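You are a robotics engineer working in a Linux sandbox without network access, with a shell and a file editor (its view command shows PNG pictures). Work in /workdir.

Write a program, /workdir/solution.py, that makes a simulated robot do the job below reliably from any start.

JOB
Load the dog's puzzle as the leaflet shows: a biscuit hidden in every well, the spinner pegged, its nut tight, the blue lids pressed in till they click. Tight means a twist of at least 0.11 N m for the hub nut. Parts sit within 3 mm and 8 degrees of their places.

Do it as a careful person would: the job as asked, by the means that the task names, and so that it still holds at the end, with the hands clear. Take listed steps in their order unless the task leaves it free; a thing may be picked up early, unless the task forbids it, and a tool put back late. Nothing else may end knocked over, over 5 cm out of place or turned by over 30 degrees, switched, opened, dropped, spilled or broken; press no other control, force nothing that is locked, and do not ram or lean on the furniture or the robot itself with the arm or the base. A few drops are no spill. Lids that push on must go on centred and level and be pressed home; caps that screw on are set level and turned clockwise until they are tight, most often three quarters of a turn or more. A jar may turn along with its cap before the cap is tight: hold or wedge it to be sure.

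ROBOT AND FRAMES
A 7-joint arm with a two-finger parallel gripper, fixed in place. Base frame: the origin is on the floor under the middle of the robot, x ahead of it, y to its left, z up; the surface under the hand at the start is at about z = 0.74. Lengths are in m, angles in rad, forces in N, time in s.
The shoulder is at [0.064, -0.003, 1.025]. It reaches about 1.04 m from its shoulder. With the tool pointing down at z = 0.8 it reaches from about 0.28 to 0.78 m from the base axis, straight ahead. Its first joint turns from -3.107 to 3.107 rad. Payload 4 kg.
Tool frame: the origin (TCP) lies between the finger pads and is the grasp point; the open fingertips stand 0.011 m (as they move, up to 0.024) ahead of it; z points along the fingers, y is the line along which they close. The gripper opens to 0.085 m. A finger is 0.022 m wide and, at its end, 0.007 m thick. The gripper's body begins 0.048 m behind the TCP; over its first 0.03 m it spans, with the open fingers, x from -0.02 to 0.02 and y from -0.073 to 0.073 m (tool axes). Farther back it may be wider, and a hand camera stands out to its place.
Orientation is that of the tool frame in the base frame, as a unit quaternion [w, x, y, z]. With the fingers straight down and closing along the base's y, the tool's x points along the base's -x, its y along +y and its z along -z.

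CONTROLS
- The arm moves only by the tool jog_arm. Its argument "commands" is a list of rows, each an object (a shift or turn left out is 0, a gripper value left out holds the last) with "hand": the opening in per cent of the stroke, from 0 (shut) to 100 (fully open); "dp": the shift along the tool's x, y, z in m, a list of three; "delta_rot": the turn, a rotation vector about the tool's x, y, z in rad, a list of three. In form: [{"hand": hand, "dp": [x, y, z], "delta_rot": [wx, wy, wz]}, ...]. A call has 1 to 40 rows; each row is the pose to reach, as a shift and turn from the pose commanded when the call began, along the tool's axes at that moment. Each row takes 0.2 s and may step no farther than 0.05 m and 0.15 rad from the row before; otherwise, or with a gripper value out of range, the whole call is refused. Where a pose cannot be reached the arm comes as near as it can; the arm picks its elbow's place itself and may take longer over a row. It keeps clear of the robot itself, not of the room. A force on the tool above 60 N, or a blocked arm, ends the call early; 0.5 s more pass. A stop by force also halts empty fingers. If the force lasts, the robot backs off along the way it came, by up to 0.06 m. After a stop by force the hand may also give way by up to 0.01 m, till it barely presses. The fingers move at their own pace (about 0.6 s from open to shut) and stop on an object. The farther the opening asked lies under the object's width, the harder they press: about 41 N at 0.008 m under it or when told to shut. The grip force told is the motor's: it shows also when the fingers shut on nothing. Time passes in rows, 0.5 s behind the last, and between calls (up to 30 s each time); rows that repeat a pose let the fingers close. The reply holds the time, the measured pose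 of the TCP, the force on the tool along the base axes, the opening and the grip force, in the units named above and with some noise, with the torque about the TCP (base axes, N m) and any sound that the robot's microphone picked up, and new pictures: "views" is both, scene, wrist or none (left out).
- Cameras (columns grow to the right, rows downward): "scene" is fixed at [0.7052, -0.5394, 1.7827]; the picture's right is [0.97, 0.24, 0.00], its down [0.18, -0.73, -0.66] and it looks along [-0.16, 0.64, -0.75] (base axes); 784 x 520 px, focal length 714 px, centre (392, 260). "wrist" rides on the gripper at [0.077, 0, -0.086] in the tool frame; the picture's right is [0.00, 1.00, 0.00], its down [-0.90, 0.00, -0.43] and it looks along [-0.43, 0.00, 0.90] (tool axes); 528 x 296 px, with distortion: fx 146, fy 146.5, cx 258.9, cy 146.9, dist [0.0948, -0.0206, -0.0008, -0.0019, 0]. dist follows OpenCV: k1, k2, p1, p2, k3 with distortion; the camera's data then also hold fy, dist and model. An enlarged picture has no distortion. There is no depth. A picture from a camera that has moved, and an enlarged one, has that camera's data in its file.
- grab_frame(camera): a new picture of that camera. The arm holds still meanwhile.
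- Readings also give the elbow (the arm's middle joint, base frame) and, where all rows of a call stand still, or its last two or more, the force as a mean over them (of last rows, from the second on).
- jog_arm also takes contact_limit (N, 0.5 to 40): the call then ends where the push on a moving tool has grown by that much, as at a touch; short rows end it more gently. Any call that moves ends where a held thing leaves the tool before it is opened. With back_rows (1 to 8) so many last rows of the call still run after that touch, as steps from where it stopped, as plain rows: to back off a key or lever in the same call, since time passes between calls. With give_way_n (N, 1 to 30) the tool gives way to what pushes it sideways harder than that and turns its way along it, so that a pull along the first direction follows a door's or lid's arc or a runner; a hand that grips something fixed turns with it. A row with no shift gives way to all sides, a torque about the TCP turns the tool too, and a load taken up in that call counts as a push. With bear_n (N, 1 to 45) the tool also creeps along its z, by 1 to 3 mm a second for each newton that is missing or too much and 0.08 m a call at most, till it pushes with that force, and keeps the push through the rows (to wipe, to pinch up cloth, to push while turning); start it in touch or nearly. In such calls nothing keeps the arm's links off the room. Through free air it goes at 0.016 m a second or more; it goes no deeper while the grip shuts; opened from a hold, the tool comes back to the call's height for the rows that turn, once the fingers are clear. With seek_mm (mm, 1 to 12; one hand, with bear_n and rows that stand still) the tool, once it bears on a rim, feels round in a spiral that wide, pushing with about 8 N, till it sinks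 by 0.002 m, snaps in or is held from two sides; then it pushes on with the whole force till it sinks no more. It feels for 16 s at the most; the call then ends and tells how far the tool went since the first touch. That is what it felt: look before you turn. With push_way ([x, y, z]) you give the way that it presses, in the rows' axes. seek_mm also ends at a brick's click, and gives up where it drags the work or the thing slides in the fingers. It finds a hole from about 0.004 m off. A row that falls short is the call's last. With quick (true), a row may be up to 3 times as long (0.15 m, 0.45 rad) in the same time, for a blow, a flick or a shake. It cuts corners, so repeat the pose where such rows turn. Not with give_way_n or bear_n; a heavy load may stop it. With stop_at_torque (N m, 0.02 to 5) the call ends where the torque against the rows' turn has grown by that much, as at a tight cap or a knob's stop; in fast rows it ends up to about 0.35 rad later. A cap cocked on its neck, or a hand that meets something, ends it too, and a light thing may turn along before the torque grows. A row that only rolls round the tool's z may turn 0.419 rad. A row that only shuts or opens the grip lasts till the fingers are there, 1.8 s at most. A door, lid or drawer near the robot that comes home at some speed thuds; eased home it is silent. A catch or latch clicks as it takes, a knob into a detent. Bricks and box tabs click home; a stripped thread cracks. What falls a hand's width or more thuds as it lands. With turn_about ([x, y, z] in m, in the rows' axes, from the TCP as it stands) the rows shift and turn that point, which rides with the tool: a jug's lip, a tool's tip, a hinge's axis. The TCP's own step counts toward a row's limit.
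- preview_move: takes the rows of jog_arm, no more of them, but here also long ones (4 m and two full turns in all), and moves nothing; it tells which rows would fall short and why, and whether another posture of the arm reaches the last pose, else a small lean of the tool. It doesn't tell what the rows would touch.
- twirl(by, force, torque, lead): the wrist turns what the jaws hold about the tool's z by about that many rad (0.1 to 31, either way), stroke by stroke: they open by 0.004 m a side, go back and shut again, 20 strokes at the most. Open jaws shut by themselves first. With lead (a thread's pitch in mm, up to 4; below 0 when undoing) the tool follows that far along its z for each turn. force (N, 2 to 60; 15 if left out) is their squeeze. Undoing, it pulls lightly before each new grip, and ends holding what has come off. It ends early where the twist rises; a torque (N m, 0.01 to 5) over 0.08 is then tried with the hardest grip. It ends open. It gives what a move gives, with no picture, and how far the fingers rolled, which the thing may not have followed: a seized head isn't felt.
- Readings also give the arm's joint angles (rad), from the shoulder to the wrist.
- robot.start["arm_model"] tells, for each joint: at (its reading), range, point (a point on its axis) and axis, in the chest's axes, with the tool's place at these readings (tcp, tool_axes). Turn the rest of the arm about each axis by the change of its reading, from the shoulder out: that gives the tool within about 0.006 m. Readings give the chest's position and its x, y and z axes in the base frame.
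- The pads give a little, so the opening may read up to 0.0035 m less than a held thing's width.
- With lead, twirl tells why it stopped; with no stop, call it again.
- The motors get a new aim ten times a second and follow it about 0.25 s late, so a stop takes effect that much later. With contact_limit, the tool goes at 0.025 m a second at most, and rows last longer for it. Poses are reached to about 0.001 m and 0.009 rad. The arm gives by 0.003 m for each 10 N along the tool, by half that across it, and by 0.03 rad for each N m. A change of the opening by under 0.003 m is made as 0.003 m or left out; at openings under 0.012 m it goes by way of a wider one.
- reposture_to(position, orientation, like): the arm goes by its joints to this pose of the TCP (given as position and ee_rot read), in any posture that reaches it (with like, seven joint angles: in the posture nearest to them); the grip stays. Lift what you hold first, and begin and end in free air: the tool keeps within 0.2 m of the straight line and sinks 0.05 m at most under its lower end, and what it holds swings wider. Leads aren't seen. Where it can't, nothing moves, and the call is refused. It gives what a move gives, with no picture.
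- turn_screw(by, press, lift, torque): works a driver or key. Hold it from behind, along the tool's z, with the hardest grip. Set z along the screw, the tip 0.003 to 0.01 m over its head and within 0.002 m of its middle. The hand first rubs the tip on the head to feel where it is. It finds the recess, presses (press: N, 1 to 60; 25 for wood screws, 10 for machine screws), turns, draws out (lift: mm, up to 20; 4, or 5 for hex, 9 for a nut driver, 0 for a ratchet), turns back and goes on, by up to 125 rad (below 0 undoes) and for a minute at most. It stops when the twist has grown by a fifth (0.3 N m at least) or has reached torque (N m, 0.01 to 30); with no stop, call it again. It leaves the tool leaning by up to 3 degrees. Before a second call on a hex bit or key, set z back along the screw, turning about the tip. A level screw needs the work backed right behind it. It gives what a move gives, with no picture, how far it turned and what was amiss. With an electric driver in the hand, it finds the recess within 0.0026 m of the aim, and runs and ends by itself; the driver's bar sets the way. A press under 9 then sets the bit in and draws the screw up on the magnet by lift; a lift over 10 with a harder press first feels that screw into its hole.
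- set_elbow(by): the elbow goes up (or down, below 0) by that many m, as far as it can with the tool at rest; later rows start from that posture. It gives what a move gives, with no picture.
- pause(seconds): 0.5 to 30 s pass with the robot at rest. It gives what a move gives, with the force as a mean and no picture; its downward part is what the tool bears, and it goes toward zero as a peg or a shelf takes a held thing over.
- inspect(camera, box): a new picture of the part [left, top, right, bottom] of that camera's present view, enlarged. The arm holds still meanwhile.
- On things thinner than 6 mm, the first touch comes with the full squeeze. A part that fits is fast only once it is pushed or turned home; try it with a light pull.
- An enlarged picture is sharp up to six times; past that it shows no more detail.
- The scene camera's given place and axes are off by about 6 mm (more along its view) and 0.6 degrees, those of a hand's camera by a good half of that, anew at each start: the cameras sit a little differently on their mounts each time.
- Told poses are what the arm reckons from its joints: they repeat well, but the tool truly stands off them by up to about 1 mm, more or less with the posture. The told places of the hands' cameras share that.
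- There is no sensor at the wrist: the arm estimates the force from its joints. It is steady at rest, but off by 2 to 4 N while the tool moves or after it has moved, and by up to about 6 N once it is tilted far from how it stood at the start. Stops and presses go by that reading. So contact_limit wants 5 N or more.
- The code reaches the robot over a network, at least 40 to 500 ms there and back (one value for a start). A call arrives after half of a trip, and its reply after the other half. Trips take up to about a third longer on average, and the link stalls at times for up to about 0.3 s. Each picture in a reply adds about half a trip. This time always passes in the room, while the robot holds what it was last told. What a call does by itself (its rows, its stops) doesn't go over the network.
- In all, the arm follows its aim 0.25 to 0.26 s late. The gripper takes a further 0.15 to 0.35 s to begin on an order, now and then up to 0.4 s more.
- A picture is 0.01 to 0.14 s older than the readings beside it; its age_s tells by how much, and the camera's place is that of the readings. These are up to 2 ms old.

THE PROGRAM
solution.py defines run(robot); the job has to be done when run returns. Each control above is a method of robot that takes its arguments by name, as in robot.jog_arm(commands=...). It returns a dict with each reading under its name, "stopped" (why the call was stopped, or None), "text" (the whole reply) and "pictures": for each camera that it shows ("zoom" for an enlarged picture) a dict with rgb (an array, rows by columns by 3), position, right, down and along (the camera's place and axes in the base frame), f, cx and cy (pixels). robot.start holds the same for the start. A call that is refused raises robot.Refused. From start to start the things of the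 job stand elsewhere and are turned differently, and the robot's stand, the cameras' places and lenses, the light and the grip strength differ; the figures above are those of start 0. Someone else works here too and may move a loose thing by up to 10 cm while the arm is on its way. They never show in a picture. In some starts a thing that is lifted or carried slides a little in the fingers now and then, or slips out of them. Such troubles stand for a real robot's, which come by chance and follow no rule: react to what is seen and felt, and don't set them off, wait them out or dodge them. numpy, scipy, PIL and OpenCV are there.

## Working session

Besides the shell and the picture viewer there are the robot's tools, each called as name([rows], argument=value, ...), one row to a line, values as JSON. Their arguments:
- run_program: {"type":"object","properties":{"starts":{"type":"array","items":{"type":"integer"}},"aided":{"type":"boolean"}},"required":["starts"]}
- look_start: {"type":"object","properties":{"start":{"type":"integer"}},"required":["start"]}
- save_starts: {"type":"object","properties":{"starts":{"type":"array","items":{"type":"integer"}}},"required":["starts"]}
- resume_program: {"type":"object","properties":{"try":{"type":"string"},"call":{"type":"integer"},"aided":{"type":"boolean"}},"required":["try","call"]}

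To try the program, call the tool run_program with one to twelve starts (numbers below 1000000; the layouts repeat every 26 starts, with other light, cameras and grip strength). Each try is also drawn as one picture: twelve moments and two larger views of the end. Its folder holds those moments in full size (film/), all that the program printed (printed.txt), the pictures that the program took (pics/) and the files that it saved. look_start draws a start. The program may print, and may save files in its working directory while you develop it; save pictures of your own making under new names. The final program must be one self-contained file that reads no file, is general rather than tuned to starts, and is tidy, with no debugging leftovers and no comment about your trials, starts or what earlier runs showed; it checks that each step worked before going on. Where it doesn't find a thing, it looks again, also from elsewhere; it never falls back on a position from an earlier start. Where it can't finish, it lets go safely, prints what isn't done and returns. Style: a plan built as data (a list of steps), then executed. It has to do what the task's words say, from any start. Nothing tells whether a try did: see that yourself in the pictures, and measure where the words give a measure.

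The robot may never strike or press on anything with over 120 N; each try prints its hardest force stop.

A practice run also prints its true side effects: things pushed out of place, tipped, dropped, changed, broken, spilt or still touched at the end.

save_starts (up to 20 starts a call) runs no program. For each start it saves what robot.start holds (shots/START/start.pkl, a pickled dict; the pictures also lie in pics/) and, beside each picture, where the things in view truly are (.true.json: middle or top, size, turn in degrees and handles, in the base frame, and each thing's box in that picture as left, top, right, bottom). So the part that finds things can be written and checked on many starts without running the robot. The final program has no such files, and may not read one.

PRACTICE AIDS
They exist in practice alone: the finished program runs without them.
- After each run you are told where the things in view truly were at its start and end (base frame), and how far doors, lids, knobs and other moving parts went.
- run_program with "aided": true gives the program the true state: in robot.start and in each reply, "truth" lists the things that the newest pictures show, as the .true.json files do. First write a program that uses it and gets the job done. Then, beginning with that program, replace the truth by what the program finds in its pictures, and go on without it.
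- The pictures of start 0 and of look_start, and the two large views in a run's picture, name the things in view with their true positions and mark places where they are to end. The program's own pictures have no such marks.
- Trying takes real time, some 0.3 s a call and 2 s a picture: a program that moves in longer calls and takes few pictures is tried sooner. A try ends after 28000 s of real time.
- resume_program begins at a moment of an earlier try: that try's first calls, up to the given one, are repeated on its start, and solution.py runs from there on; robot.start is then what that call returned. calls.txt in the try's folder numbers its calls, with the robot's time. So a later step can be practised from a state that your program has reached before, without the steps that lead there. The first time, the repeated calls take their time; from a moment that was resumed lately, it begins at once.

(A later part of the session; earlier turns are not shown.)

```bash
cd /workdir; cat src/36_room.py src/40_arm.py src/45_plan.py
```

```text
# ------------------------------------------------------------------------------------------------------ obstacles

REDNESS, LIGHTNESS = (1, -1, 0), (0.4, 0.4, 0.2)


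def outside(*beyond):
    """The distance from a body, given how far a point lies beyond each of its bounds; below zero inside."""
    return norm(np.clip(beyond, 0, None), axis=0) + np.max(beyond, axis=0).clip(None, 0)


@dataclass
class Slab:
    """A wall, or a card that leans back. Its frame stands in the middle of its foot, with x pointing out of it."""
    foot: np.ndarray
    half_length: float
    slope: float

    def distances(self, points):
        x, y, z = apply(inv(self.foot), points).T
        ahead, beside = x * np.sin(self.slope) + z * np.cos(self.slope), abs(y) - self.half_length
        return outside(ahead, beside)

    def solid(self):
        back, top = -0.3 * np.cos(self.slope), 0.3 * np.sin(self.slope)
        return apply(self.foot, [(x, y, z) for x, z in ((0, 0), (back, top)) for y in (-self.half_length, self.half_length)])


def slope_of(views, foot, half_length):
    """The slope at which the pictures agree on what is printed behind a foot line; upright where they never do."""
    along, up = np.meshgrid(np.arange(-half_length, half_length, 3 * MM), np.arange(0.02, 0.17, 3 * MM))
    lights = [np.where(view.hidden(), np.nan, view.channel(LIGHTNESS)) for view in views]
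    best = (0.45, np.pi / 2)
    for slope in np.radians(np.arange(40, 85, 1.5)):
        points = apply(foot, np.stack([-up * np.cos(slope), along, up * np.sin(slope)], axis=-1))
        faces = [sample(light, view.project(points)) for view, light in zip(views, lights)]
        faces = [face - ndimage.gaussian_filter(face, 3, truncate=2) for face in faces]
        pairs = np.hstack([np.array([a.ravel(), b.ravel()]) for a, b in combinations(faces, 2)])
        pairs = pairs[:, np.isfinite(pairs).all(axis=0)]
        if pairs.shape[1] > 500 and pairs.std() > 0.04:
            best = max(best, (np.corrcoef(pairs)[0, 1], slope))
    return best[1]


def find_slabs(views, board):
    """Walls and cards, from the long straight lines at which the table gives way to something pale in all pictures."""
    table = board[2, 3] - BOARD_THICKNESS
    grid = Grid(board[:3, 3], 0.66, 3 * MM)
    tops = [[np.where(grid.seen(view, table, [board_solid(board)]), grid.warp(view, view.channel(tint), table), np.nan)
             .astype(np.float32) for tint in (REDNESS, LIGHTNESS)] for view in views]
    middle = (grid.size - 1) / 2
    lines = []
    for degrees in np.arange(0, 360):
        turn = cv2.getRotationMatrix2D((middle, middle), float(degrees), 1)
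        steps = []
        for top in tops:
            red, light = (cv2.warpAffine(image, turn, image.shape, flags=cv2.INTER_NEAREST, borderValue=np.nan) for image in top)
            steps.append(np.minimum(np.roll(red, -2, 1) - np.roll(red, 2, 1), np.roll(light, 5, 1) - np.roll(light, -5, 1) + 0.05))
        step = np.nan_to_num(np.fmin.reduce(steps)).clip(0, 0.2)[:, :int(middle)]
        step[:, :6] = 0
        column = step.sum(axis=0).argmax()
        rows = ndimage.binary_closing(ndimage.binary_opening(step[:, column] > 0.07, np.ones(4)), np.ones(25))
        runs, count = ndimage.label(rows)
        if count:
            run = np.flatnonzero(runs == np.bincount(runs)[1:].argmax() + 1)
            offset = (np.array([column, run.mean(), middle]) - middle) * grid.cell
            foot = pose([*board[:2, 3], table], (0, 0, np.radians(degrees))) @ pose(offset)
            lines.append((step[run, column].sum(), foot, len(run) * grid.cell / 2))
    slabs = []
    for _, foot, half_length in sorted(lines, key=lambda found: -found[0]):
        if half_length > 0.13 and all(slab.distances(foot[None, :3, 3])[0] > 0.03 for slab in slabs):
            slope = slope_of(views, foot, half_length)
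            slabs.append(Slab(foot, half_length + (0.015 if slope < np.pi / 2 else 0.2), slope))
    return slabs


def find_jars(views, board):
    """Open jars as (x, y, radius, top), from their pale rims, which line up in the pictures at the right height."""
    table = board[2, 3] - BOARD_THICKNESS
    grid = Grid(board[:3, 3], 0.66, 3 * MM)
    distance = np.hypot(*np.mgrid[-15:16, -15:16]) * grid.cell
    on, off = (np.exp(-((abs(distance - 0.024) - away) / 0.003) ** 2) for away in (0, 0.009))
    ring = on / on.sum() - off / off.sum()
    levels = table + np.arange(0.08, 0.15, 0.004)
    scores = []
    for level in levels:
        ridges = [cv2.morphologyEx(grid.warp(view, view.channel((-0.3, 0, 1)), level, None), cv2.MORPH_TOPHAT, np.ones((5, 5)))
                  .clip(0, 0.15) * grid.seen(view, level) for view in views]
        scores.append(np.sort([cv2.filter2D(ridge, -1, ring) for ridge in ridges], axis=0)[-2])
    best, level = np.max(scores, axis=0), levels[np.argmax(scores, axis=0)]
    peaks = (best == ndimage.maximum_filter(best, 31)) & (best > 0.05)
    return [(x, y, 0.036, top + 0.005) for (x, y), top in zip(grid.xy[peaks], level[peaks])]


# ------------------------------------------------------------------------------------------------------------ arm

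SHOULDER = np.array([0.06, 0.0, 1.025])
UPPER_ARM, FOREARM, HAND_LENGTH = 0.4208, 0.3143, 0.3095
STROKE = 0.085
JOINT_LOWS = np.array([-3.0, -2.1, -3.0, 0.15, -3.0, 0.2, -2.85])
JOINT_HIGHS = np.array([3.0, 2.1, 3.0, 2.45, 3.0, 1.98, 2.85])
CAMERA_MOUNT = pose((0.0768, 0, -0.0863)) @ pitch(-0.4448) @ spin(np.pi / 2)


def azimuth(place):
    return np.arctan2(place[1] - SHOULDER[1], place[0] - SHOULDER[0])


def radius_of(place):
    return norm(place[:2] - SHOULDER[:2])


def joints_for(tool):
    """The joint angles for this pose of the tool, with the elbow up."""
    wrist = tool[:3, 3] - HAND_LENGTH * tool[:3, 2] - SHOULDER
    bend = np.clip((wrist @ wrist - UPPER_ARM ** 2 - FOREARM ** 2) / (2 * UPPER_ARM * FOREARM), -1, 1)
    base, elbow = np.arctan2(wrist[1], wrist[0]), np.arccos(bend)
    lift = np.arctan2(norm(wrist[:2]), wrist[2]) - np.arctan2(FOREARM * np.sin(elbow), UPPER_ARM + FOREARM * bend)
    hand = (spin(base) @ pitch(lift + elbow)).T @ tool
    return np.array([base, lift, 0, elbow, -np.arctan2(hand[1, 2], hand[0, 2]), tilt_of(hand), np.arctan2(hand[2, 1], hand[2, 0])])


def posture(tool):
    """The like, or None if the pose is out of reach."""
    joints = joints_for(tool)
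    return joints if (joints > JOINT_LOWS).all() and (joints < JOINT_HIGHS).all() else None


def tool_at(joints):
    frame = pose(SHOULDER, (0, 0, joints[0]))
    for (bend, twist), length in zip(joints[1:].reshape(3, 2), (UPPER_ARM, FOREARM, HAND_LENGTH)):
        frame = frame @ pitch(bend) @ pose(length * UP, -twist * UP)
    return frame @ spin(np.pi)


def sweep(start, end):
    """The tool's poses on the way from one posture to another."""
    count = int(np.ceil(abs(end - start) @ (40, 40, 20, 30, 15, 15, 9))) + 1
    return [tool_at(start + (end - start) * share) for share in np.arange(1, count + 1) / count]


def line(start, end, step, turn_step=0.12):
    """Poses on the straight way from start to end, without the start."""
    way = inv(start) @ end
    turn = turn_of(way)
    count = int(np.ceil(max(norm(way[:3, 3]) / step, norm(turn) / turn_step, 1)))
    return [start @ pose(way[:3, 3] * share, turn * share) for share in np.arange(1, count + 1) / count]


class Arm:
    """The robot's controls in terms of poses. It keeps the pose last commanded (aim) and the one read (tool)."""

    def __init__(self, robot):
        self.robot = robot
        self.lens = robot.start['pictures']['wrist']
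        self.mount = Mount(CAMERA_MOUNT)
        self.clicks = 0
        self.note(robot.start)
        self.aim = self.tool

    def note(self, reply):
        w, x, y, z = reply['ee_rot']
        self.tool = pose(reply['position'], Rotation.from_quat([x, y, z, w]).as_rotvec())
        self.joints = np.array(reply['joint angles'])
        self.gap = reply['finger_gap']
        self.force = np.array(reply['force'])
        self.stopped = reply['stopped']
        self.text = reply['text']
        self.clicks += any(line.startswith('heard') and ('snap' in line or 'click' in line) for line in self.text.splitlines())

    def jog(self, poses, gap=None, **options):
        """Runs through these poses; returns whether it got to the end."""
        for first in range(0, len(poses), 40):
            steps = [inv(self.aim) @ p for p in poses[first:first + 40]]
            rows = [{'dp': step[:3, 3].tolist(), 'delta_rot': turn_of(step).tolist()} for step in steps]
            if gap is not None:
                rows = [{**row, 'hand': float(np.clip(100 * gap / STROKE, 0, 100))} for row in rows]
            self.note(self.robot.jog_arm(commands=rows, **options))
            self.aim = self.tool if self.stopped else self.aim @ steps[-1]
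            if self.stopped:
                return False
        return True

    def move(self, target, step=0.02, gap=None, **options):
        return self.jog(line(self.aim, target, step) + [target] * 2, gap, **options)

    def bear(self, force, poses=()):
        """Goes down till it pushes with this force, and runs through the poses while it does."""
        self.jog([*poses] or [self.aim] * 2, bear_n=force, push_way=(-self.aim[2, :3]).tolist())
        self.aim = shifted(self.aim, UP * (self.tool - self.aim)[2, 3])

    def open_to(self, gap):
        self.jog([self.aim] * 3, gap)

    def swing(self, joints):
        """Goes to a posture by the joints, or else along the way that the tool takes then. Returns whether it got there."""
        target = tool_at(joints)
        x, y, z, w = Rotation.from_matrix(target[:3, :3]).as_quat()
        try:
            self.note(self.robot.reposture_to(position=target[:3, 3].tolist(), orientation=[w, x, y, z], like=joints.tolist()))
        except self.robot.Refused:
            return self.jog(sweep(joints_for(self.aim), joints))
        self.aim = self.tool if self.stopped else target
        return not self.stopped

    def twirl(self, **options):
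        self.note(self.robot.twirl(**options))
        self.aim = self.tool

    def rest(self, seconds=0.5):
        self.note(self.robot.pause(seconds=seconds))

    def look(self, points=None, most_zoom=5.0):
        """An enlarged picture of the hand's camera that takes in these points, or all that it sees."""
        size = np.array(self.lens['rgb'].shape[1::-1], float)
        middle, zoom = size / 2, 1.0
        if points is not None:
            seen = apply(inv(self.tool @ self.mount.frame), points)
            rays = np.c_[np.clip(seen[:, :2] / np.maximum(seen[:, 2:], 0.01), -1.6, 1.6), np.ones(len(seen))]
            lens = np.array([[self.lens['f'], 0, self.lens['cx']], [0, self.lens['fy'], self.lens['cy']], [0, 0, 1]])
            pixels = cv2.projectPoints(rays, np.zeros(3), np.zeros(3), lens, np.asarray(self.lens['dist']))[0][:, 0]
            low, high = pixels.min(axis=0).clip(0, size), pixels.max(axis=0).clip(0, size)
            middle, zoom = (low + high) / 2, np.clip((size / (high - low + 1)).min(), 1, most_zoom)
        half = size / zoom / 2
        middle = middle.clip(half, size - half)
        box = np.r_[middle - half, middle + half].round().astype(int).tolist()
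        picture = self.robot.inspect(camera='wrist', box=box)['pictures']['zoom']
        carrier = told_camera(picture) @ inv(CAMERA_MOUNT)
        carrier[:3, 3] = self.tool[:3, 3]
        return View(picture, self.mount, carrier, [apply(carrier, solid) for solid in hand_solids(self.gap)])


# ------------------------------------------------------------------------------------------------- ways and grips

TRAVEL = 0.085          # how high over the table parts are carried: above all that the board may hold
PLAY = 6 * MM           # between each open finger and the part
LEANS = np.r_[0, np.arange(-0.75, -0.1, 0.15), np.arange(0.15, 1.0, 0.1)]
YAWS = np.arange(36) * np.pi / 18


class Room:
    """What is known to stand on the table."""

    def __init__(self, board):
        middle = board[:3, 3]
        outward = heading(azimuth(middle))
        self.board = board
        self.place = board if board[:3, 1] @ outward > 0 else board @ spin(np.pi)       # y points away from the robot
        self.home = middle - max(0.12, radius_of(middle) - 0.5) * outward + 0.297 * UP  # in free air
        self.slabs, self.jars, self.loose = [], [], []
        self.seated = {}    # for each seat, the part in it, in the board's frame
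        self.free = []      # spots from which parts were taken, each with a cost for the doubt that it is flat

    @property
    def table(self):
        return self.board[2, 3] - BOARD_THICKNESS

    def at_home(self, joints):
        """The tool's pose at the place in free air, with the wrist rolled much as in this posture."""
        return tool_pose(self.home, azimuth(self.home) + np.clip(joints[6], -2.7, 2.7))

    def parts_in_board(self):
        return [part.moved(self.board) for part in self.seated.values()]

    def on_board(self, part):
        return (abs(apply(inv(self.board), part.middle())[:2]) < BOARD_HALF).all()

    def level_under(self, part):
        """The height of what a part stands on: the table's or the board's if it is near that."""
        levels = np.array([self.table, self.board[2, 3]])
        level = levels[abs(levels - part.bottom()).argmin()]
        return level if abs(level - part.bottom()) < 3 * MM else max(part.bottom(), self.table)

    def big_solids(self):
        jars = [lathe((r / MM, self.table / MM), (r / MM, top / MM)) + (x, y, 0) for x, y, r, top in self.jars]
        return [board_solid(self.board)] + [slab.solid() for slab in self.slabs] + jars

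    def posts(self, without):
        """Upright cylinders (x, y, radius, top) round the jars, the stud and the parts, with a margin."""
        solids = [apply(self.board, STUD_SOLID)]
        for part in [part for part in self.loose if not self.on_board(part)] + self.parts_in_board():
            if without is None or not part.is_at(without):
                solids += part.solids()
        posts = [(x, y, radius + 8 * MM, top + 8 * MM) for x, y, radius, top in self.jars]
        for solid in solids:
            middle = solid.mean(axis=0)[:2]
            posts.append((*middle, norm(solid[:, :2] - middle, axis=1).max() + 2 * MM, solid[:, 2].max() + 2 * MM))
        return posts

    @staticmethod
    def margin(slab, part):
        """How far to keep from a wall or card: a part that lies closer to it shows that there is room."""
        return min(8 * MM, slab.distances(np.vstack(part.solids())).min()) if part else 8 * MM

    def clearance(self, tools, balls, without=None, floor=0.0):
        """For each pose of the tool, how far the balls that it carries keep from everything and from a floor."""
        points = np.concatenate([apply(tool, balls[:, :3]) for tool in tools])
        radii = np.tile(balls[:, 3], len(tools))
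        x, y, z = apply(inv(self.board), points).T
        distances = [outside(abs(x) - BOARD_HALF[0], abs(y) - BOARD_HALF[1], z) - 2 * MM]
        distances += [slab.distances(points) - self.margin(slab, without) for slab in self.slabs]
        distances += [outside(norm(points[:, :2] - (x, y), axis=1) - radius, points[:, 2] - top)
                      for x, y, radius, top in self.posts(without)]
        distances.append(points[:, 2] - self.table - np.where(radii > 0.02, max(floor, 0.02), floor or -1))
        return (np.min(distances, axis=0) - radii).reshape(len(tools), -1).min(axis=1)

    def rise(self, frame):
        """The way straight up that takes a part from this pose to the height for travel."""
        return UP * max(self.table + TRAVEL - frame[2, 3], 0.015)

    def costs(self, tools, gap, rise, without=None):
        """How awkward it is to work at each of these poses and to rise from it; infinite where it can't be done."""
        clearance = self.clearance(tools, hand_balls(gap), without)
        costs = np.where(clearance < 0, np.inf, (1 - clearance.clip(0, 0.012) / 0.012) ** 2)
        for index in np.flatnonzero(clearance >= 0):
            costs[index] += strain(tools[index], rise)
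        return costs


def strain(tool, rise):
    """How awkward this pose and the way up from it are for the arm."""
    low, high = posture(tool), posture(shifted(tool, rise))
    if low is None or high is None or abs(low - high).max() > 1:
        return np.inf
    lean = np.pi - tilt_of(tool)
    return 3 * lean ** 2 + 4 * max(0, 0.7 - high[3]) ** 2 + 0.02 * low[6] ** 2 + max(0, abs(low[6]) - 2.3) ** 2


def lean_on(hold):
    """How far the fingers lean against the axis of a part that they hold like this."""
    return np.pi - tilt_of(hold)


def grip_at(part, yaw, lean, floor=0.0):
    """The tool's pose for gripping a part: the low corners of the pads reach down as far as is safe."""
    spot = apply(part.pose, part.handle.waist * UP)
    lowest = part.bottom() + (7 if part.kind is BISCUIT and not part.upright() else 3) * MM
    spot[2] = max(spot[2] - part.handle.reach, lowest, floor + 2.1 * MM)
    across = -7 * MM * np.clip(lean / 0.35, -1, 1)
    spot[2] += (11 * MM - abs(across)) * abs(np.sin(lean))
    return tool_pose(spot, yaw, lean) @ pose((-across, 0, -fingertip(part.handle.width)))


def grip_yaws(part):
    """The directions in which the pads lie flat on the part."""
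    if np.sin(tilt_of(part.pose)) < 0.13:
        return YAWS
    return np.arctan2(part.pose[1, 2], part.pose[0, 2]) + np.array([0, np.pi, -0.2, 0.2, np.pi - 0.2, np.pi + 0.2])


def best_seating(room, held, seat):
    """The cost and the tool's pose of the best way to bring a held part to a seat."""
    kind = held.kind
    if lean_on(held.pose) > kind.most_lean or (kind is NUT and norm(held.pose[:2, 3]) > 2 * MM):
        return np.inf, None
    yaws = np.arange(4) * np.pi / 2 if kind is SLIDER else YAWS
    tips = (0, -0.3, 0.3) if kind is BISCUIT else (0,)
    about = pose(held.middle())
    tools = [seat @ spin(yaw) @ inv(held.pose) @ about @ pitch(tip) @ inv(about) for tip in tips for yaw in yaws]
    costs = room.costs(tools, held.handle.width + PLAY, room.rise(seat)) + np.repeat(np.abs(tips) * 5, len(yaws))
    if kind is SPINNER:
        costs[1:] += 1.5
    return costs.min(), tools[costs.argmin()]


def best_grip(room, part, seat=None, leans=LEANS):
    """The cost and the tool's pose of the best grip on a part that is to go to a seat, if need be by way of a new grip."""
    floor = room.board[2, 3] if room.on_board(part) else room.table
    tools = [grip_at(part, yaw, lean, floor) for lean in leans for yaw in grip_yaws(part)]
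    costs = room.costs(tools, part.handle.width + 2 * PLAY, room.rise(part.pose), part)
    best, known = (np.inf, None), {}
    for index in np.argsort(costs):
        if costs[index] >= best[0]:
            break
        held = part.moved(inv(tools[index]))
        alike = index if part.kind in (SPINNER, SLIDER) else tuple(held.pose[:3, 2].round(2))
        if alike not in known:
            known[alike] = 0 if seat is None else min(best_seating(room, held, seat)[0], 8 + 8 * lean_on(held.pose) ** 2)
        cost = costs[index] + known[alike] + 10 * abs(held.pose[1, 2])
        if cost < best[0]:
            best = (cost, tools[index])
    return best


def best_rest(room, held):
    """The tool's pose that stands a held part on a free spot as upright as can be, where it is easy to grip again."""
    balls, best = np.vstack([hand_balls(held.handle.width + PLAY), held_balls(held)]), (np.inf, None)
    for spot, doubt in room.free:
        turns = [tool_pose((0, 0, 0), yaw, lean) for lean in LEANS for yaw in YAWS[::3]]
        parts = [held.moved(turn) for turn in turns]
        tools = [shifted(turn, spot - (*part.middle()[:2], part.bottom())) for turn, part in zip(turns, parts)]
        costs = room.costs(tools, held.handle.width + PLAY, room.rise(pose(spot))) + doubt
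        costs += [tilt_of(part.pose) * 20 + abs(part.pose[:3, 2] @ heading(azimuth(spot))) * 2 for part in parts]
        costs += 3 * min(best_grip(room, resting(held.kind, spot, spot[2]), leans=[0])[0], 3)
        costs[[lowest_of(tool, balls) < spot[2] - 2.5 * MM for tool in tools]] = np.inf
        costs[room.clearance(tools, held_balls(held)) < 0] = np.inf
        if costs.min() < best[0]:
            best = (costs.min(), tools[costs.argmin()])
    return best[1]


def touch_at(spot, yaw, lean):
    """The tool's pose that has the lowest edge of the shut fingers on a spot, or the middle of their tips."""
    return tool_pose(spot, yaw, lean) @ pose((np.sign(lean) * 11 * MM, 0, -fingertip(0)))


def best_stroke(room, part, strokes, lift=0.0):
    """The easiest of these strokes on a part, each a pose of the shut fingers and a way from there."""
    costs = sum(room.costs([shifted(tool, share * way + lift * UP) for tool, way in strokes], 0, room.rise(part.pose), part)
                for share in (0, 1))
    if costs.min() == np.inf:
        raise Trouble(f'the {part.kind.name} is out of reach')
    return strokes[costs.argmin()]


def best_drag(room, part):
    """The stroke that drags a part by its top into the open, or else towards the robot."""
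    corners = np.vstack(part.solids())
    top = corners[corners[:, 2] > corners[:, 2].max() - 1 * MM].mean(axis=0)
    ways = 0.03 * np.array([heading(yaw) for yaw in YAWS])
    openness = room.clearance([pose(way) for way in ways], held_balls(part), part).clip(None, 0.025)
    way = ways[np.argmax(openness - 0.1 * ways @ heading(azimuth(top)))]
    return best_stroke(room, part, [(touch_at(top + way / 6, yaw, lean), way) for yaw in YAWS for lean in LEANS])


def best_push(room, biscuit, sunk):
    """The stroke that pushes a biscuit over that stands on edge in a well. Only a leaning finger gets into a sunk one."""
    spot = np.r_[biscuit.middle()[:2], room.board[2, 3] + (-5 if sunk else 3) * MM]
    for off in (0, 0.4, 0.8):
        ways = np.arctan2(biscuit.pose[1, 2], biscuit.pose[0, 2]) + np.array([off, -off, np.pi + off, np.pi - off])
        strokes = [(touch_at(spot - 9.5 * MM * heading(way), way + np.pi * (lean > 0), lean), 16 * MM * heading(way))
                   for way in ways for lean in np.array([-1, 1]) * (0.55 if sunk else 0.05)]
        with suppress(Trouble):
            return best_stroke(room, biscuit, strokes, 10 * MM if sunk else 0)
    raise Trouble('the biscuit is out of reach')


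def held_balls(held):
    """Balls that cover a part in the hand."""
    if held is None:
        return np.zeros((0, 4))
    points = np.vstack([solid[::4] for solid in held.solids()])
    return np.c_[points, np.full(len(points), 2 * MM)]


def lowest_of(tool, balls):
    return (apply(tool, balls[:, :3])[:, 2] - balls[:, 3]).min()


def find_way(room, start, goal, balls):
    """Postures that lead from one pose of the tool to another clear of everything, as low as that can be done."""
    ends = [joints_for(start), posture(goal)]
    if ends[1] is None:
        raise Trouble('the place is out of reach')
    nodes = list(ends)
    for tool, joints in zip((start, goal), ends):
        inward = -heading(azimuth(tool[:3, 3]))
        nodes += [posture(shifted(tool, rise * UP + back * inward))
                  for rise, back in ((0.04, 0), (0.04, 0.03), (0.11, 0.03), (0.11, 0.12), (0.2, 0.1))]
        nodes.append(posture(room.at_home(joints)))
    nodes = [node for node in nodes if node is not None]
    floor = TRAVEL - 0.015
    least = min(4 * MM, room.clearance([start, goal], balls, floor=floor).min() - 1 * MM)
    lengths = np.array([[0.3 + norm((a - b) * (1, 1, 1, 1, 0.4, 0.4, 0.2)) for a in nodes] for b in nodes])
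    while True:
        totals, before = dijkstra(lengths, indices=0, return_predecessors=True)
        if not np.isfinite(totals[1]):
            raise Trouble('there is no clear way')
        way = [1]
        while way[0]:
            way.insert(0, before[way[0]])
        legs = [sweep(nodes[a], nodes[b]) for a, b in zip(way, way[1:])]
        blocked = [index for index, leg in enumerate(legs) if room.clearance(leg, balls, floor=floor).min() < least]
        if not blocked:
            return [nodes[index] for index in way[1:]]
        for index in blocked:
            lengths[way[index], way[index + 1]] = np.inf


def vantage(room, point, height, yaws, lean, aside=0.0):
    """A pose in free air that has the hand's camera this high over a point and so far aside, or near to that."""
    options = []
    for share in np.arange(0, 1.01, 0.1):
        place = np.r_[(1 - share) * point[:2] + share * room.home[:2], point[2] + height]
        for yaw in yaws:
            tool = tool_pose(place, yaw, lean)
            options.append((share, shifted(tool, place + aside * heading(yaw) - (tool @ CAMERA_MOUNT)[:3, 3])))
    shares, tools = zip(*options)
    costs = room.costs(tools, STROKE, 0 * UP) + 3 * np.array(shares)
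    return tools[costs.argmin()]
```

```bash
cd /workdir; sed -n 1,330p src/50_job.py
```

```text
# ------------------------------------------------------------------------------------------------------------ job

# The hand's turn, its height over the board and its lean.
CALIBRATION = ((2.6, 0.16, 0), (1.4, 0.11, 0), (0, 0.13, 0), (0, 0.12, 0.35), (-1.4, 0.11, 0), (-2.6, 0.16, 0))
# The camera's places (along the table, across it), its height, the hand's turns to choose from, and its lean.
SURVEYS = ((((-0.17, -0.24), (0, -0.16), (0.17, -0.24)), 0.43, (0,), 0.45),
           (((0.26, -0.06), (0, -0.12), (-0.26, -0.06)), 0.36, (-2.4, 2.4, np.pi), 0.25),
           (((-0.27, -0.14), (0, -0.25), (0.27, -0.14)), 0.36, (0,), 0.45))
# Where a part may come to lie on the board: the place along it, the level, and how far round there.
BOARD_LEVELS = ((0, 0, 0.16), (0.065, -0.008, 0.08), (-0.072, 0.01, 0.056))
TOUCH = 7               # N; the least push that the arm tells from its own noise
DIP = 1.3               # mm; a part that gets this much lower than on the rim has gone in
GIVE = 0.3 * MM         # how far the arm gives for each newton
NUT_TORQUE = 0.18       # N m; well over the 0.11 that counts as tight


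@dataclass(frozen=True, eq=False)
class Seat:
    """Where a part belongs, in the board's frame and in mm."""
    kind: Kind
    spot: tuple
    level: float            # of its underside when it is home
    entry: float            # of its underside where it meets the rim
    let_go: float           # of its underside, at the most, when it is in
    play: float = 0.5       # how far it may be off sideways and still go in
    run_in: float = 0.0     # where along the board it is put in, to be slid home from there

    def pose(self, level=None):
        return pose(np.array([*self.spot, self.level if level is None else level]) * MM)


class Job:
    """The things that the steps of the plan do."""

    def __init__(self, robot):
        self.arm = Arm(robot)
        self.room = None
        self.held = None            # the part in the fingers, in the tool's frame
        self.grip_gap = 0.0         # the opening at which the fingers last closed; 0 once they have let go
        self.ruled_out = []         # parts that a close look did not confirm
        self.missing = []           # parts that have moved, fallen or toppled from there and are to be looked for
        self.strays = set()         # the kinds of which a part has been lost, and may lie anyhow or in a seat
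        self.clicks_before = {}     # for each lid's seat, how many clicks had been heard when its turn came
        self.surveys = 0

    # Moving

    def balls(self):
        return np.vstack([hand_balls(self.arm.gap), held_balls(self.held)])

    def travel(self, goal, gap=None):
        arm = self.arm
        if gap is not None and abs(gap - arm.gap) > 3 * MM:
            arm.open_to(gap)
        if not np.allclose(goal, arm.aim, atol=1 * MM):
            for joints in find_way(self.room, arm.aim, goal, self.balls()):
                if not arm.swing(joints):
                    raise Trouble(f'the arm stopped on its way: {arm.stopped}')
            arm.rest()
        self.check_hold()

    def rise(self):
        """Straight up to the height for travel."""
        arm = self.arm
        wanting = self.room.table + TRAVEL - lowest_of(arm.aim, self.balls())
        if wanting > 5 * MM:
            arm.move(shifted(arm.aim, UP * wanting), 8 * MM)

    def lower(self, target, start):
        """Straight down onto target: briskly to start above it, then by touch. Returns whether nothing was met."""
        arm = self.arm
        if not arm.move(shifted(target, start * UP), 4 * MM, contact_limit=2 * TOUCH):
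            return False
        return arm.move(shifted(target, (arm.aim - arm.tool)[:3, 3] * (1, 1, 0)), 1 * MM, contact_limit=TOUCH)

    def travel_over(self, part, grip):
        self.travel(shifted(grip, self.room.rise(part.pose)), part.handle.width + 2 * PLAY)

    def go_over(self, point, yaws=YAWS[::3], aside=0.0):
        """Takes the hand's camera over a point for a close look."""
        self.travel(vantage(self.room, np.r_[point[:2], self.room.table], 0.23, yaws, 0.15, aside))

    # Finding the board and the obstacles

    def covers(self):
        """The parts that may hide something of the board."""
        parts = [part for part in self.room.parts_in_board() if part.kind is not BISCUIT]
        parts += [self.held.moved(self.arm.tool)] if self.held else []
        return [solid for part in parts for solid in part.solids()]

    def look_at_board(self, board):
        return self.arm.look(apply(board, block((-0.155, 0.155), (-0.09, 0.09), [0])))

    def fit_board(self, guess):
        matcher = board_matcher(self.look_at_board(guess), self.covers())
        board, shares = fit_pose([matcher], guess, (0.005, 0.005, 1e-5, 1e-5, 1e-5, 0.05), np.array([4, 2, 1, 1]) * MM)
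        return board if shares[0] > 0.6 else None

    def follow_board(self):
        """Measures where the board is now, from here or else from above. Returns whether all is as expected."""
        room, before = self.room, self.room.board
        board = self.fit_board(before)
        if board is not None:
            room.board = board
            return apart(board, before) < 3 * MM
        for roll in (0, 1.5, -1.5):
            self.travel(vantage(room, before[:3, 3] - 0.05 * room.place[:3, 1], 0.27, [azimuth(before[:3, 3]) + roll], 0.4))
            found, _ = search_board(self.arm.look(), before[2, 3], before[:3, 3], 0.3)
            room.board = level_at(found, before[2, 3])
            board = self.fit_board(room.board)
            room.board = before if board is None else board
            if board is not None:
                return False
        raise Trouble('the board is not to be seen')

    def find_board(self):
        """Finds the board in the scene camera's picture and takes the hand to its near side."""
        arm = self.arm
        picture = arm.robot.grab_frame(camera='scene')['pictures']['scene']
        board, share = search_board(View(picture, Mount(told_camera(picture))), BOARD_TOP, (0.3, 0), 0.85)
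        if share < 0.3:
            raise Trouble('the board is not to be seen')
        self.room = Room(level_at(board, BOARD_TOP))
        home = self.room.home
        raised = shifted(arm.aim, UP * max(0, home[2] - arm.aim[2, 3]))
        arm.jog(line(arm.aim, raised, 0.03) + line(raised, shifted(raised, home - raised[:3, 3]), 0.04), 0)
        arm.swing(joints_for(self.room.at_home(arm.joints)))

    def fit_camera(self, views):
        """Fits the camera's place on the hand and the board's pose to pictures of the board."""
        room, self.arm.mount.frame = self.room, CAMERA_MOUNT
        guess, _ = search_board(views[3], BOARD_TOP, room.board[:3, 3], 0.28)
        board, shares = fit_mount(views, level_at(guess, BOARD_TOP))
        if shares.min() < 0.7:
            raise Trouble('the pictures of the board do not agree')
        room.board = level_at(board, board[2, 3])

    def measure_room(self):
        """Looks at the board from all round to get to know the camera, and from high up to find the obstacles too."""
        room, close, wide = self.room, [], []
        middle = room.board[:3, 3]
        place = SHOULDER + heading(azimuth(middle)) * min(radius_of(middle) - 0.07, 0.62)
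        side = np.copysign(1, self.arm.joints[6])
        for roll, height, lean in CALIBRATION:
            self.travel(tool_pose([*place[:2], middle[2] + height], azimuth(middle) + side * roll, lean))
            close.append(self.look_at_board(room.board))
        self.fit_camera(close)
        for spot in ((0.16, -0.09), (0, -0.05), (-0.16, -0.09)):
            self.travel(vantage(room, apply(room.place, (*spot, 0)), 0.39, [yaw_of(room.place) + np.pi / 2], 0.45), 0)
            close.append(self.look_at_board(room.board))
            wide.append(self.arm.look())
        self.fit_camera(close)
        room.slabs, room.jars = find_slabs(wide, room.board), find_jars(wide, room.board)

    # Finding the parts

    def doubts(self, part):
        return sum(part.is_at(other) for other in self.ruled_out)

    def least_share(self, part):
        """How well a part has to fit to count as seen: a biscuit is faint on the table, and a well looks rather like one."""
        if part.kind is not BISCUIT:
            return 0.6
        return 0.68 if self.room.on_board(part) else 0.45

    def note_loose(self, parts):
        room = self.room
        for part in sorted(parts, key=lambda part: -part.share):
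            known = any(part.is_at(other) for other in room.loose + room.parts_in_board())
            if not known and (part.share > 0.75 or not self.doubts(part)):
                room.loose.append(part)

    def search_table(self, kind, views, grid, tipped):
        self.note_loose(find_parts(kind, views, grid, self.room.table, self.room.big_solids() + self.covers(), tipped))

    def search_board_top(self, kind):
        """Looks from three places for a part that has fallen on the board, other than down into a well."""
        room, views, parts = self.room, [], []
        for along in (-0.11, 0.11, 0):
            self.travel(vantage(room, apply(room.place, (along, -0.09, 0)), 0.25, [yaw_of(room.place) + np.pi / 2], 0.4), 0)
            views.append(self.look_at_board(room.board))
        self.follow_board()
        for x, level, half in BOARD_LEVELS:
            middle = apply(room.board, (x, 0, level))
            parts += [part for part in find_parts(kind, views, Grid(middle, half + kind.radius + 0.01, 2 * MM), middle[2], [], True)
                      if room.on_board(part) and norm((part.middle() - middle)[:2]) < half]
        self.note_loose([part for part in parts if part.share > 0.6 and part.middle()[2] > room.board[2, 3] - 3 * MM])

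    def survey(self, kinds=KINDS):
        """Looks the table over, each time from other places."""
        arm, room = self.arm, self.room
        spots, height, turns, lean = SURVEYS[self.surveys % len(SURVEYS)]
        yaws = yaw_of(room.place) + np.pi / 2 + np.array(turns)
        tiles = []
        for spot in spots:
            self.travel(vantage(room, apply(room.place, (*spot, -BOARD_THICKNESS)), height, yaws, lean), 0)
            for u, v in ((-1, -1), (-1, 1), (1, -1), (1, 1)):
                rays = [(-0.04 * u, -0.04 * v - 0.35, 1), (1.08 * u, 0.6 * v - 0.35, 1)]
                tiles.append(arm.look(apply(arm.tool @ CAMERA_MOUNT, rays)))
        for kind in kinds:
            self.search_table(kind, tiles, Grid(room.place[:3, 3], 0.56, 2 * MM), self.surveys > 0)
            if kind in self.strays:
                self.search_board_top(kind)
        self.surveys += 1

    def search_near(self, lost):
        """Looks from two sides for a part near where it was last known."""
        room, point, views = self.room, np.r_[lost.middle()[:2], self.room.table], []
        for side in (1, -1):
            yaws = azimuth(point) + side * np.array([0.8, 1.4, 2.0])
            self.travel(vantage(room, point, 0.3, yaws, 0.15, 0.08), 0)
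            views.append(self.arm.look(point + block((-0.16, 0.16), (-0.16, 0.16), [0])))
        if lost.kind in self.strays and apart(lost.pose, room.board) < 0.3:
            self.search_board_top(lost.kind)
        self.search_table(lost.kind, views, Grid(point, 0.22, 2 * MM), True)

    def choose(self, kind, seat):
        """The loose part of this kind that is surest and easiest to bring to the seat, but first one on the board."""
        room = self.room
        while self.missing:
            self.search_near(self.missing.pop())
        if not any(part.kind is kind and self.doubts(part) < 2 for part in room.loose):
            self.survey([kind])
        parts = [part for part in room.loose if part.kind is kind]
        if not parts:
            self.ruled_out.clear()
            raise Trouble(f'no {kind.name} is to be seen')
        return min(parts, key=lambda part: min(best_grip(room, part, seat)[0], 30) + 60 * max(0, 0.75 - part.share)
                   + 20 * self.doubts(part) - 30 * room.on_board(part))

    def lose(self, part, why):
        """Gives up a part as fallen near there."""
        self.missing.append(part)
        self.strays.add(part.kind)
        raise Trouble(f'the {part.kind.name} {why}')

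    def rule_out(self, part, why):
        """Strikes a loose part off the list. It may have been moved, so it is looked for anew if it had been seen well."""
        self.room.loose.remove(part)
        if part.share > 0.55 and not self.doubts(part):
            self.missing.append(part)
        self.ruled_out.append(part)
        raise Trouble(f'the {part.kind.name} {why}')

    def adopt(self, part, found, views):
        """Puts a close measurement in the place of what was known of a loose part, if it shows that part."""
        newest, least = refit(found, views[-1:], 1 * MM, 0.1 * MM, 0.002), self.least_share(found)
        if found.share < least or newest.share < 0.85 * least or not has_colour(found, views[-1:]):
            self.rule_out(part, 'is not where it was seen')
        part.pose, part.share, part.handle = found.pose, found.share, found.handle

    def examine(self, part, seat):
        """Measures a loose part from above the way it is likely to be gripped; from a second side too if in doubt."""
        arm, room, kind = self.arm, self.room, part.kind
        grip = best_grip(room, part, seat)[1]
        if grip is None:
            self.go_over(part.middle())
        else:
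            self.travel_over(part, grip)
        xy, level = part.middle()[:2], room.level_under(part)
        views = [arm.look(part.surroundings(0.02))]
        found = fit_resting(kind, views, xy, level)
        if found.share > 0.35 and (found.share < 0.7 or not found.upright() or kind in self.strays):
            self.go_over(found.middle(), hand_yaw(arm.aim) + np.array([-2, -1.5, -1, 1, 1.5, 2]), 0.07)
            views.append(arm.look(found.surroundings(0.02)))
            found = fit_resting(kind, views, found.middle()[:2], level)
        self.adopt(part, found, views)
        return views

    def settle(self, part, views):
        """Fits a loose part closely, with a preference for the level of what it stands on."""
        if not part.upright():
            return refit(part, views, 2 * MM, 1 * MM, 0.1)
        guess = part.moved(pose(UP * (self.room.level_under(part) - part.bottom())))
        return refit(guess, views, 2 * MM, 0.3 * MM, 0.002)

    # Gripping and carrying

    def close_on(self, part, grip):
        """Goes down round a part and grips it. Returns whether that has worked."""
        arm, width = self.arm, part.handle.width
        if not self.lower(grip, 6 * MM):
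            if arm.tool[2, 3] > grip[2, 3] + 5 * MM:
                return False
            arm.move(shifted(arm.aim, 1.5 * MM * UP))
        arm.open_to(width - (5 if part.kind is BISCUIT else 8) * MM)
        self.grip_gap = arm.gap
        return abs(arm.gap - width + 0.5 * MM) < 3 * MM

    def drag_free(self, part):
        """Drags a part away from what keeps the fingers from getting round it; then it is to be looked for."""
        arm = self.arm
        self.room.loose.remove(part)
        self.ruled_out.append(part)
        tool, way = best_drag(self.room, part)
        self.travel(shifted(tool, self.room.rise(part.pose)), 0)
        self.lower(shifted(tool, -1 * MM * UP), 7 * MM)
        arm.bear(6, [arm.aim] * 2 + line(arm.aim, shifted(arm.aim, way), 2 * MM))
        self.lose(part, 'was dragged away from where it could not be gripped')

    def pick(self, part, seat):
        arm, room, kind = self.arm, self.room, part.kind
        views = self.examine(part, seat)
        grip = best_grip(room, part, seat)[1]
        if grip is None:
            self.drag_free(part)
        self.travel_over(part, grip)
        top = np.vstack(part.solids())[:, 2].max()
        near = shifted(grip, UP * (top + 8 * MM - lowest_of(grip, self.balls())))
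        if not arm.move(near, 5 * MM, contact_limit=2 * TOUCH):
            raise Trouble(f'something is in the way over the {kind.name}')
        before = part.middle()
        views.append(arm.look(part.surroundings(0.02)))
        self.adopt(part, self.settle(part, views), views)
        if not self.close_on(part, shifted(grip, part.middle() - before)):
            self.rule_out(part, 'did not get between the fingers')
        view = arm.look(part.surroundings())
        found = self.settle(part, [view])
        self.held = (found if found.share > 0.7 else part).moved(inv(view.carrier))
        room.loose.remove(part)
        flat = part.upright() and abs(part.bottom() - room.table) < 2 * MM
        if not room.on_board(part):
            room.free.append((np.r_[part.middle()[:2], part.bottom()], 0 if flat else 5))
        self.rise()
        self.check_hold()

    def check_hold(self):
        if self.held and self.arm.gap < self.grip_gap - 2.5 * MM:
            part, self.held = self.held.moved(self.arm.tool), None
            self.lose(part, 'has slipped out of the fingers')
```

```bash
cd /workdir; sed -n 331,640p src/50_job.py; cat src/60_run.py
```

```text
    def measure_held(self):
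        """Measures the part in the fingers anew. Returns whether it sits there much as it did."""
        arm, held = self.arm, self.held
        view = arm.look(held.moved(arm.tool).surroundings())
        still, slid = fit_held(held, view, 0.3 * MM, 0.003), find_slide(held, view)
        slide = inv(held.pose) @ slid.pose
        if slid.share > max(0.55, still.share + 0.06) and (norm(slide[:3, 3]) > 1.5 * MM or tilt_of(slide) > 0.04):
            self.held = slid
        elif still.share > 0.7:
            self.held = still
        return self.held is not slid

    def set_down(self):
        """Stands the held part on the table, to be gripped anew."""
        room = self.room
        self.measure_held()
        tool = best_rest(room, self.held)
        if tool is None:
            raise Trouble(f'there is no room to put the {self.held.kind.name} down')
        self.travel(shifted(tool, UP * TRAVEL))
        self.lower(shifted(tool, -1 * MM * UP), 7 * MM)
        self.check_hold()
        part = self.held.moved(self.arm.tool)
        if tilt_of(part.pose) < 0.3:
            room.loose.append(resting(part.kind, part.middle(), part.bottom()))
        else:
            self.missing.append(part)
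        self.let_go()

    def ease(self):
        """Takes the push off."""
        arm = self.arm
        if arm.force[2] > TOUCH:
            arm.move(shifted(arm.aim, UP * GIVE * (arm.force[2] - 3)), 3 * MM)

    def release(self):
        arm, self.held = self.arm, None
        if self.grip_gap:
            self.ease()
            arm.open_to(max(arm.gap, self.grip_gap + PLAY))
            arm.aim, self.grip_gap = arm.tool, 0.0

    def let_go(self):
        self.release()
        self.rise()

    # Setting in

    def held_place(self):
        """Where the middle of the held part's underside is in the board's frame, in mm."""
        return (inv(self.room.board) @ self.arm.tool @ self.held.pose)[:3, 3] / MM

    def hover_over(self, seat):
        """Carries the held part over its seat, till board and part are as expected. Returns the pose that seats it."""
        room = self.room
        for _ in range(4):
            goal = room.board @ seat.pose(seat.let_go)
            cost, tool = best_seating(room, self.held, goal)
            if cost == np.inf:
                raise Trouble(f'the {seat.kind.name} can not be set in as it is held')
            self.travel(shifted(tool, room.rise(goal)))
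            seated = inv(room.board) @ tool @ self.held.pose
            if self.measure_held() and self.follow_board():
                return room.board @ shifted(seated, np.array([seat.run_in, 0, -seat.let_go]) * MM) @ inv(self.held.pose)
        raise Trouble(f'the {seat.kind.name} or the board keeps moving')

    def peck(self, seat, aside):
        """Brings the held part down on its seat's rim, steering by the readings. Returns the level that it gets to."""
        arm = self.arm
        for height in (2.6, 1.9, 1.3, 0.8):
            miss = self.room.board[:3, :3] @ (np.r_[seat.spot + aside, seat.entry + height] - self.held_place()) * MM
            arm.jog([shifted(arm.aim, miss if height > 2 else (*miss[:2], -0.6 * MM))])
        arm.jog(line(arm.aim, shifted(arm.aim, -4.5 * MM * UP), 1 * MM))
        self.check_hold()
        return self.held_place()[2]

    def feel_in(self, seat):
        """Pecks round the seat, farther and farther out, till the part dips clearly under the rim."""
        rim, levels = seat.entry - 1.2, {}
        for fresh in range(18):
            k = next((k for k, level in levels.items() if level < rim - DIP), fresh)
            levels[k] = self.peck(seat, seat.play * np.sqrt(k) * heading(2.4 * k)[:2] + (seat.run_in, 0))
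            if levels[k] < rim - DIP:
                return True
            rim = max(rim, levels[k])
            self.arm.jog([shifted(self.arm.aim, 6 * MM * UP)])
        return False

    def push_down(self, seat):
        """Bears lightly on the held part till it is down, with a wiggle wherever it sticks."""
        arm, level, sticks = self.arm, self.held_place()[2], 0
        while level > seat.let_go and sticks < 4:
            wiggle = [shifted(arm.aim, 1 * MM * heading(a)) for a in np.arange(9) * np.pi / 4] if sticks else []
            arm.bear(10, wiggle + [arm.aim] * 3)
            self.check_hold()
            level, before = self.held_place()[2], level
            sticks = sticks + 1 if level > before - 1 else 0

    def set_in(self, seat):
        """Lowers the held part into its seat. Returns whether it is in."""
        arm = self.arm
        tool = self.hover_over(seat)
        if seat.kind is BISCUIT:
            self.lower(shifted(tool, UP * (seat.let_go - 2) * MM), 6 * MM)
        elif arm.move(shifted(tool, UP * (seat.entry + 4) * MM), 3 * MM, contact_limit=2 * TOUCH) and self.feel_in(seat):
            self.push_down(seat)
        else:
            self.check_hold()
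            return False
        self.check_hold()
        return self.held_place()[2] <= seat.let_go

    def slide_home(self, seat):
        """Slides the held part along the track to its place, steering by the readings."""
        self.ease()
        for _ in range(4):
            wanting = seat.spot[0] - self.held_place()[0]
            if abs(wanting) > 0.8:
                self.arm.move(shifted(self.arm.aim, self.room.board[:3, 0] * np.clip(wanting, -4, 4) * MM), 2 * MM)

    def bring(self, seat):
        """Fetches a part and sets it into the seat; it is gripped anew on the way where that has to be."""
        room = self.room
        for _ in range(4):
            goal = room.board @ seat.pose(seat.let_go)
            if self.held is None:
                self.pick(self.choose(seat.kind, goal), goal)
            if best_seating(room, self.held, goal)[0] < np.inf:
                break
            self.set_down()
        else:
            raise Trouble(f'no grip brings the {seat.kind.name} to its seat')
        for _ in range(2):
            if self.set_in(seat):
                room.seated[seat] = Part(seat.kind, seat.pose())
                return
            self.rise()
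        raise Trouble(f'the {seat.kind.name} does not go in')

    # Checking

    def see_seated(self, seat, overhead=False):
        """The part in this seat as it looks from here, or else from above, in the board's frame."""
        room, kind = self.room, seat.kind
        if overhead or kind is SPINNER:
            self.go_over((room.board @ seat.pose())[:3, 3])
            if not self.follow_board():
                self.go_over((room.board @ seat.pose())[:3, 3])
        home = Part(kind, room.board @ seat.pose())
        views = [self.arm.look(home.surroundings(0.02))]
        floor = room.board[2, 3] + (9.5 if kind is PEG else -0.5) * MM
        matcher = top_matcher if kind is BISCUIT else partial(part_matcher, floor=floor)
        levels = (seat.level, seat.let_go - 1) if kind in (NUT, LID) else (seat.level,)
        found = clearest(refit(turned, views, slack * MM, 2 * MM, 0.02, matcher) for level in levels for slack in (1.5, 4)
                         for turned in turns_of(Part(kind, room.board @ seat.pose(level)), views))
        part = found.moved(inv(room.board))
        if (found.share > (0.72 if kind is BISCUIT else 0.55) and apart(part.pose, seat.pose()) < 2.8 * MM and part.upright()
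                and seat.level - 3.5 < part.pose[2, 3] / MM < max(levels) + (6 if kind is SLIDER else 3.5)
                and has_colour(found, views, min(floor, apply(found.pose, kind.height * UP)[2]))):
            room.seated[seat] = part
            room.loose = [other for other in room.loose if not other.is_at(found)]
            return part
        room.seated.pop(seat, None)
        return None if overhead or kind is SPINNER else self.see_seated(seat, True)

    def confirm(self, seat, overhead=False):
        if self.see_seated(seat, overhead) is None:
            self.lose(Part(seat.kind, self.room.board @ seat.pose(0)), 'is not in its seat')

    def lay_flat(self, seat):
        """If the well under the camera holds a biscuit, that is not lying flat: it gets a push."""
        arm, room = self.arm, self.room
        home = Part(BISCUIT, room.board @ seat.pose())
        views = [arm.look(home.surroundings(0.02))]
        if has_colour(home, views):
            biscuit = clearest(refit(resting(BISCUIT, home.middle(), home.bottom(), np.pi / 2, way), views, 2 * MM, 1 * MM, 0.02)
                               for way in YAWS[:18:2])
            tool, way = best_push(room, biscuit, seat.spot not in SPINNER_WELLS)
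            self.travel(shifted(tool, room.rise(home.pose)), 0)
            self.lower(tool, 8 * MM)
            under = shifted(arm.aim, way / 5 - 2 * MM * UP)
            arm.jog(line(arm.aim, under, 1 * MM) + line(under, shifted(under, 0.8 * way), 1.5 * MM), contact_limit=2 * TOUCH)
            raise Trouble('a biscuit stood on edge in the well')

    def found_in(self, seat):
        """Whether a part sits in the seat already: one that was put there, or one that has fallen in."""
        if self.held or not (seat in self.room.seated or seat.kind in self.strays):
            return False
        if not self.see_seated(seat, True) and seat.kind is BISCUIT:
            self.lay_flat(seat)
        return seat in self.room.seated

    # The steps

    def place(self, seat):
        if not self.found_in(seat):
            self.bring(seat)
            if seat.run_in:
                self.slide_home(seat)
            self.let_go()
            self.confirm(seat)

    def regrip(self, seat, grip=None):
        """Grips a part that sits in its seat."""
        room = self.room
        part = room.seated[seat].moved(room.board)
        grip = best_grip(room, part, leans=LEANS[abs(LEANS) < part.kind.most_lean])[1] if grip is None else grip
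        if grip is None:
            raise Trouble(f'the {part.kind.name} is out of reach')
        self.travel_over(part, grip)
        before = room.board
        if not self.follow_board():
            raise Trouble('the board has moved')
        if not self.close_on(part, room.board @ inv(before) @ grip):
            raise Trouble(f'the {part.kind.name} did not get between the fingers')

    def line_up(self, seat):
        """Turns the spinner on its stud till its small hole lies over the board's."""
        arm, room = self.arm, self.room
        for _ in range(5):
            self.confirm(seat)
            turn = -yaw_of(room.seated[seat].pose)
            if abs(turn) < 0.025:
                return
            hub = room.board @ seat.pose()
            turns = [hub @ spin(share * turn) @ inv(hub) for share in np.linspace(0, 1, int(abs(turn) / 0.1) + 3)]
            grips = [grip_at(Part(SPINNER, hub), yaw, lean) for yaw in YAWS for lean in (0, 0.15)]
            costs = sum(room.costs([by @ grip for grip in grips], SPINNER.standing.width + PLAY, room.rise(hub), Part(SPINNER, hub))
                        for by in turns)
            if costs.min() == np.inf:
                raise Trouble('the spinner is out of reach')
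            self.regrip(seat, grips[costs.argmin()])
            hub = room.board @ seat.pose()
            arm.jog([hub @ spin(share * turn) @ inv(hub) @ arm.aim for share in np.r_[np.linspace(0, 1, len(turns)), 1, 1]])
            self.let_go()
        raise Trouble('the spinner does not line up')

    def hold_in(self, seat):
        """Sets a part into its seat and keeps hold of it, or grips the one that sits there. Returns its level."""
        if self.found_in(seat):
            self.regrip(seat)
            return self.room.seated[seat].pose[2, 3] / MM
        self.bring(seat)
        self.held = None
        return seat.let_go

    def catch_thread(self, seat):
        """Turns the nut in the fingers while it bears on the stud, so that it stays on when they open."""
        arm, stud = self.arm, self.room.board @ seat.pose()
        arm.bear(8, [arm.aim] * 5)
        rolls = np.linspace(0, np.clip(arm.joints[6] - JOINT_LOWS[6], 0, 2), 16)
        arm.bear(8, [stud @ spin(-roll) @ inv(stud) @ arm.aim for roll in np.r_[rolls, rolls[-1], rolls[-1]]])

    def screw_on(self, seat):
        arm, room = self.arm, self.room
        if self.hold_in(seat) > seat.level + 4:
            self.catch_thread(seat)
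        self.release()
        spot = (room.board @ seat.pose(seat.level + 8))[:3, 3] + UP * fingertip(NUT.standing.width)
        for _ in range(6):
            arm.move(tool_pose(spot, hand_yaw(arm.aim)), 2 * MM)
            arm.twirl(by=12, force=20, torque=NUT_TORQUE, lead=1.0)
            if arm.stopped:
                break
        tight = 'torque asked for' in arm.text
        self.rise()
        self.confirm(seat)
        if not tight or room.seated[seat].pose[2, 3] / MM > seat.level + 4:
            raise Trouble('the nut is not down tight')

    def press_in(self, seat):
        arm = self.arm
        before = self.clicks_before.setdefault(seat, arm.clicks)
        if arm.clicks == before:
            self.hold_in(seat)
        for force in (15, 25, 35, 45, 45):
            if arm.clicks == before:
                arm.bear(force)
        if arm.clicks == before:
            arm.move(shifted(arm.aim, -UP * GIVE * (53 - arm.force[2])), 1 * MM)
        self.let_go()
        if arm.clicks == before:
            self.confirm(seat)
            raise Trouble('the lid does not click')
        self.room.seated[seat] = Part(LID, seat.pose())

    def recover(self):
        """After a mishap: frees the hand and takes it up."""
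        if self.held:
            self.check_hold()
            self.rise()
            self.set_down()
        elif self.room:
            self.let_go()

    def stand_back(self):
        self.travel(self.room.at_home(self.arm.joints))

    def give_up(self):
        """Lays down what is still in the fingers, right where the hand is, and draws back."""
        if self.held:
            self.lower(shifted(self.arm.aim, UP * (self.room.table - self.held.moved(self.arm.tool).bottom())), 6 * MM)
            self.let_go()
        if self.room:
            self.stand_back()


# ----------------------------------------------------------------------------------------------------------- plan

ATTEMPTS = 16


@dataclass(frozen=True)
class Step:
    what: str
    action: object
    arguments: tuple = ()
    rests_on: object = None     # an earlier step that is made sure of before this one is tried again


def make_plan():
    """The leaflet's steps, in its order."""
    def biscuits(wells, level, where):
        return [Step(f'put a biscuit into {where} well {number}', Job.place, (Seat(BISCUIT, well, level, 0, 1),))
                for number, well in enumerate(wells, 1)]

    spinner = Seat(SPINNER, STUD, 0, 25.5, 2, play=0.28)
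    peg = Seat(PEG, PEG_HOLE, -16.3, 9.5, -14.5)
    nut = Seat(NUT, STUD, 25.5, 35, 33.8)
    sliders = [Seat(SLIDER, well, -8, 0, -6, run_in=run_in) for well, run_in in zip(TRACK_WELLS, (4, -4))]
    lids = [Seat(LID, well, -8, 0, -2.5) for well in LID_WELLS]
    spinner_on = Step('put the spinner on its stud', Job.place, (spinner,))
    lined_up = Step('line the spinner up', Job.line_up, (spinner,), spinner_on)
    pegged = Step('peg the spinner', Job.place, (peg,), lined_up)
    covered = [Step(f'cover track well {number} with a slider', Job.place, (seat,)) for number, seat in enumerate(sliders, 1)]
    return [
        Step('find the board', Job.find_board),
        Step('measure the board and what stands round it', Job.measure_room),
        Step('look the table over', Job.survey),
        *biscuits(SPINNER_WELLS, -16, 'spinner'),
        spinner_on,
        lined_up,
        pegged,
        Step('screw the nut on tight', Job.screw_on, (nut,)),
        *biscuits(TRACK_WELLS, -24, 'track'),
        *covered,
        *biscuits(LID_WELLS, -24, 'lid'),
        *[Step(f'press blue lid {number} in', Job.press_in, (seat,)) for number, seat in enumerate(lids, 1)],
        *[Step(f'check again: {step.what}', Job.confirm, (*step.arguments, True), step) for step in (pegged, *covered)],
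        Step('take the hand away', Job.stand_back),
    ]


def carry_out(job, step, refused):
    """Tries a step till it has worked; returns whether it has."""
    for _ in range(ATTEMPTS):
        try:
            step.action(job, *step.arguments)
            return True
        except (Trouble, refused) as trouble:
            print(f'{step.what}: {trouble}')
        with suppress(Trouble, refused):
            job.recover()
        if step.rests_on and not carry_out(job, step.rests_on, refused):
            break
    return False


def run(robot):
    job, plan = Job(robot), make_plan()
    while plan and carry_out(job, plan[0], robot.Refused):
        plan.pop(0)
    if plan:
        with suppress(Trouble, robot.Refused):
            job.give_up()
    print('Not done: ' + '; '.join(step.what for step in plan) if plan else 'The puzzle is loaded.')
```

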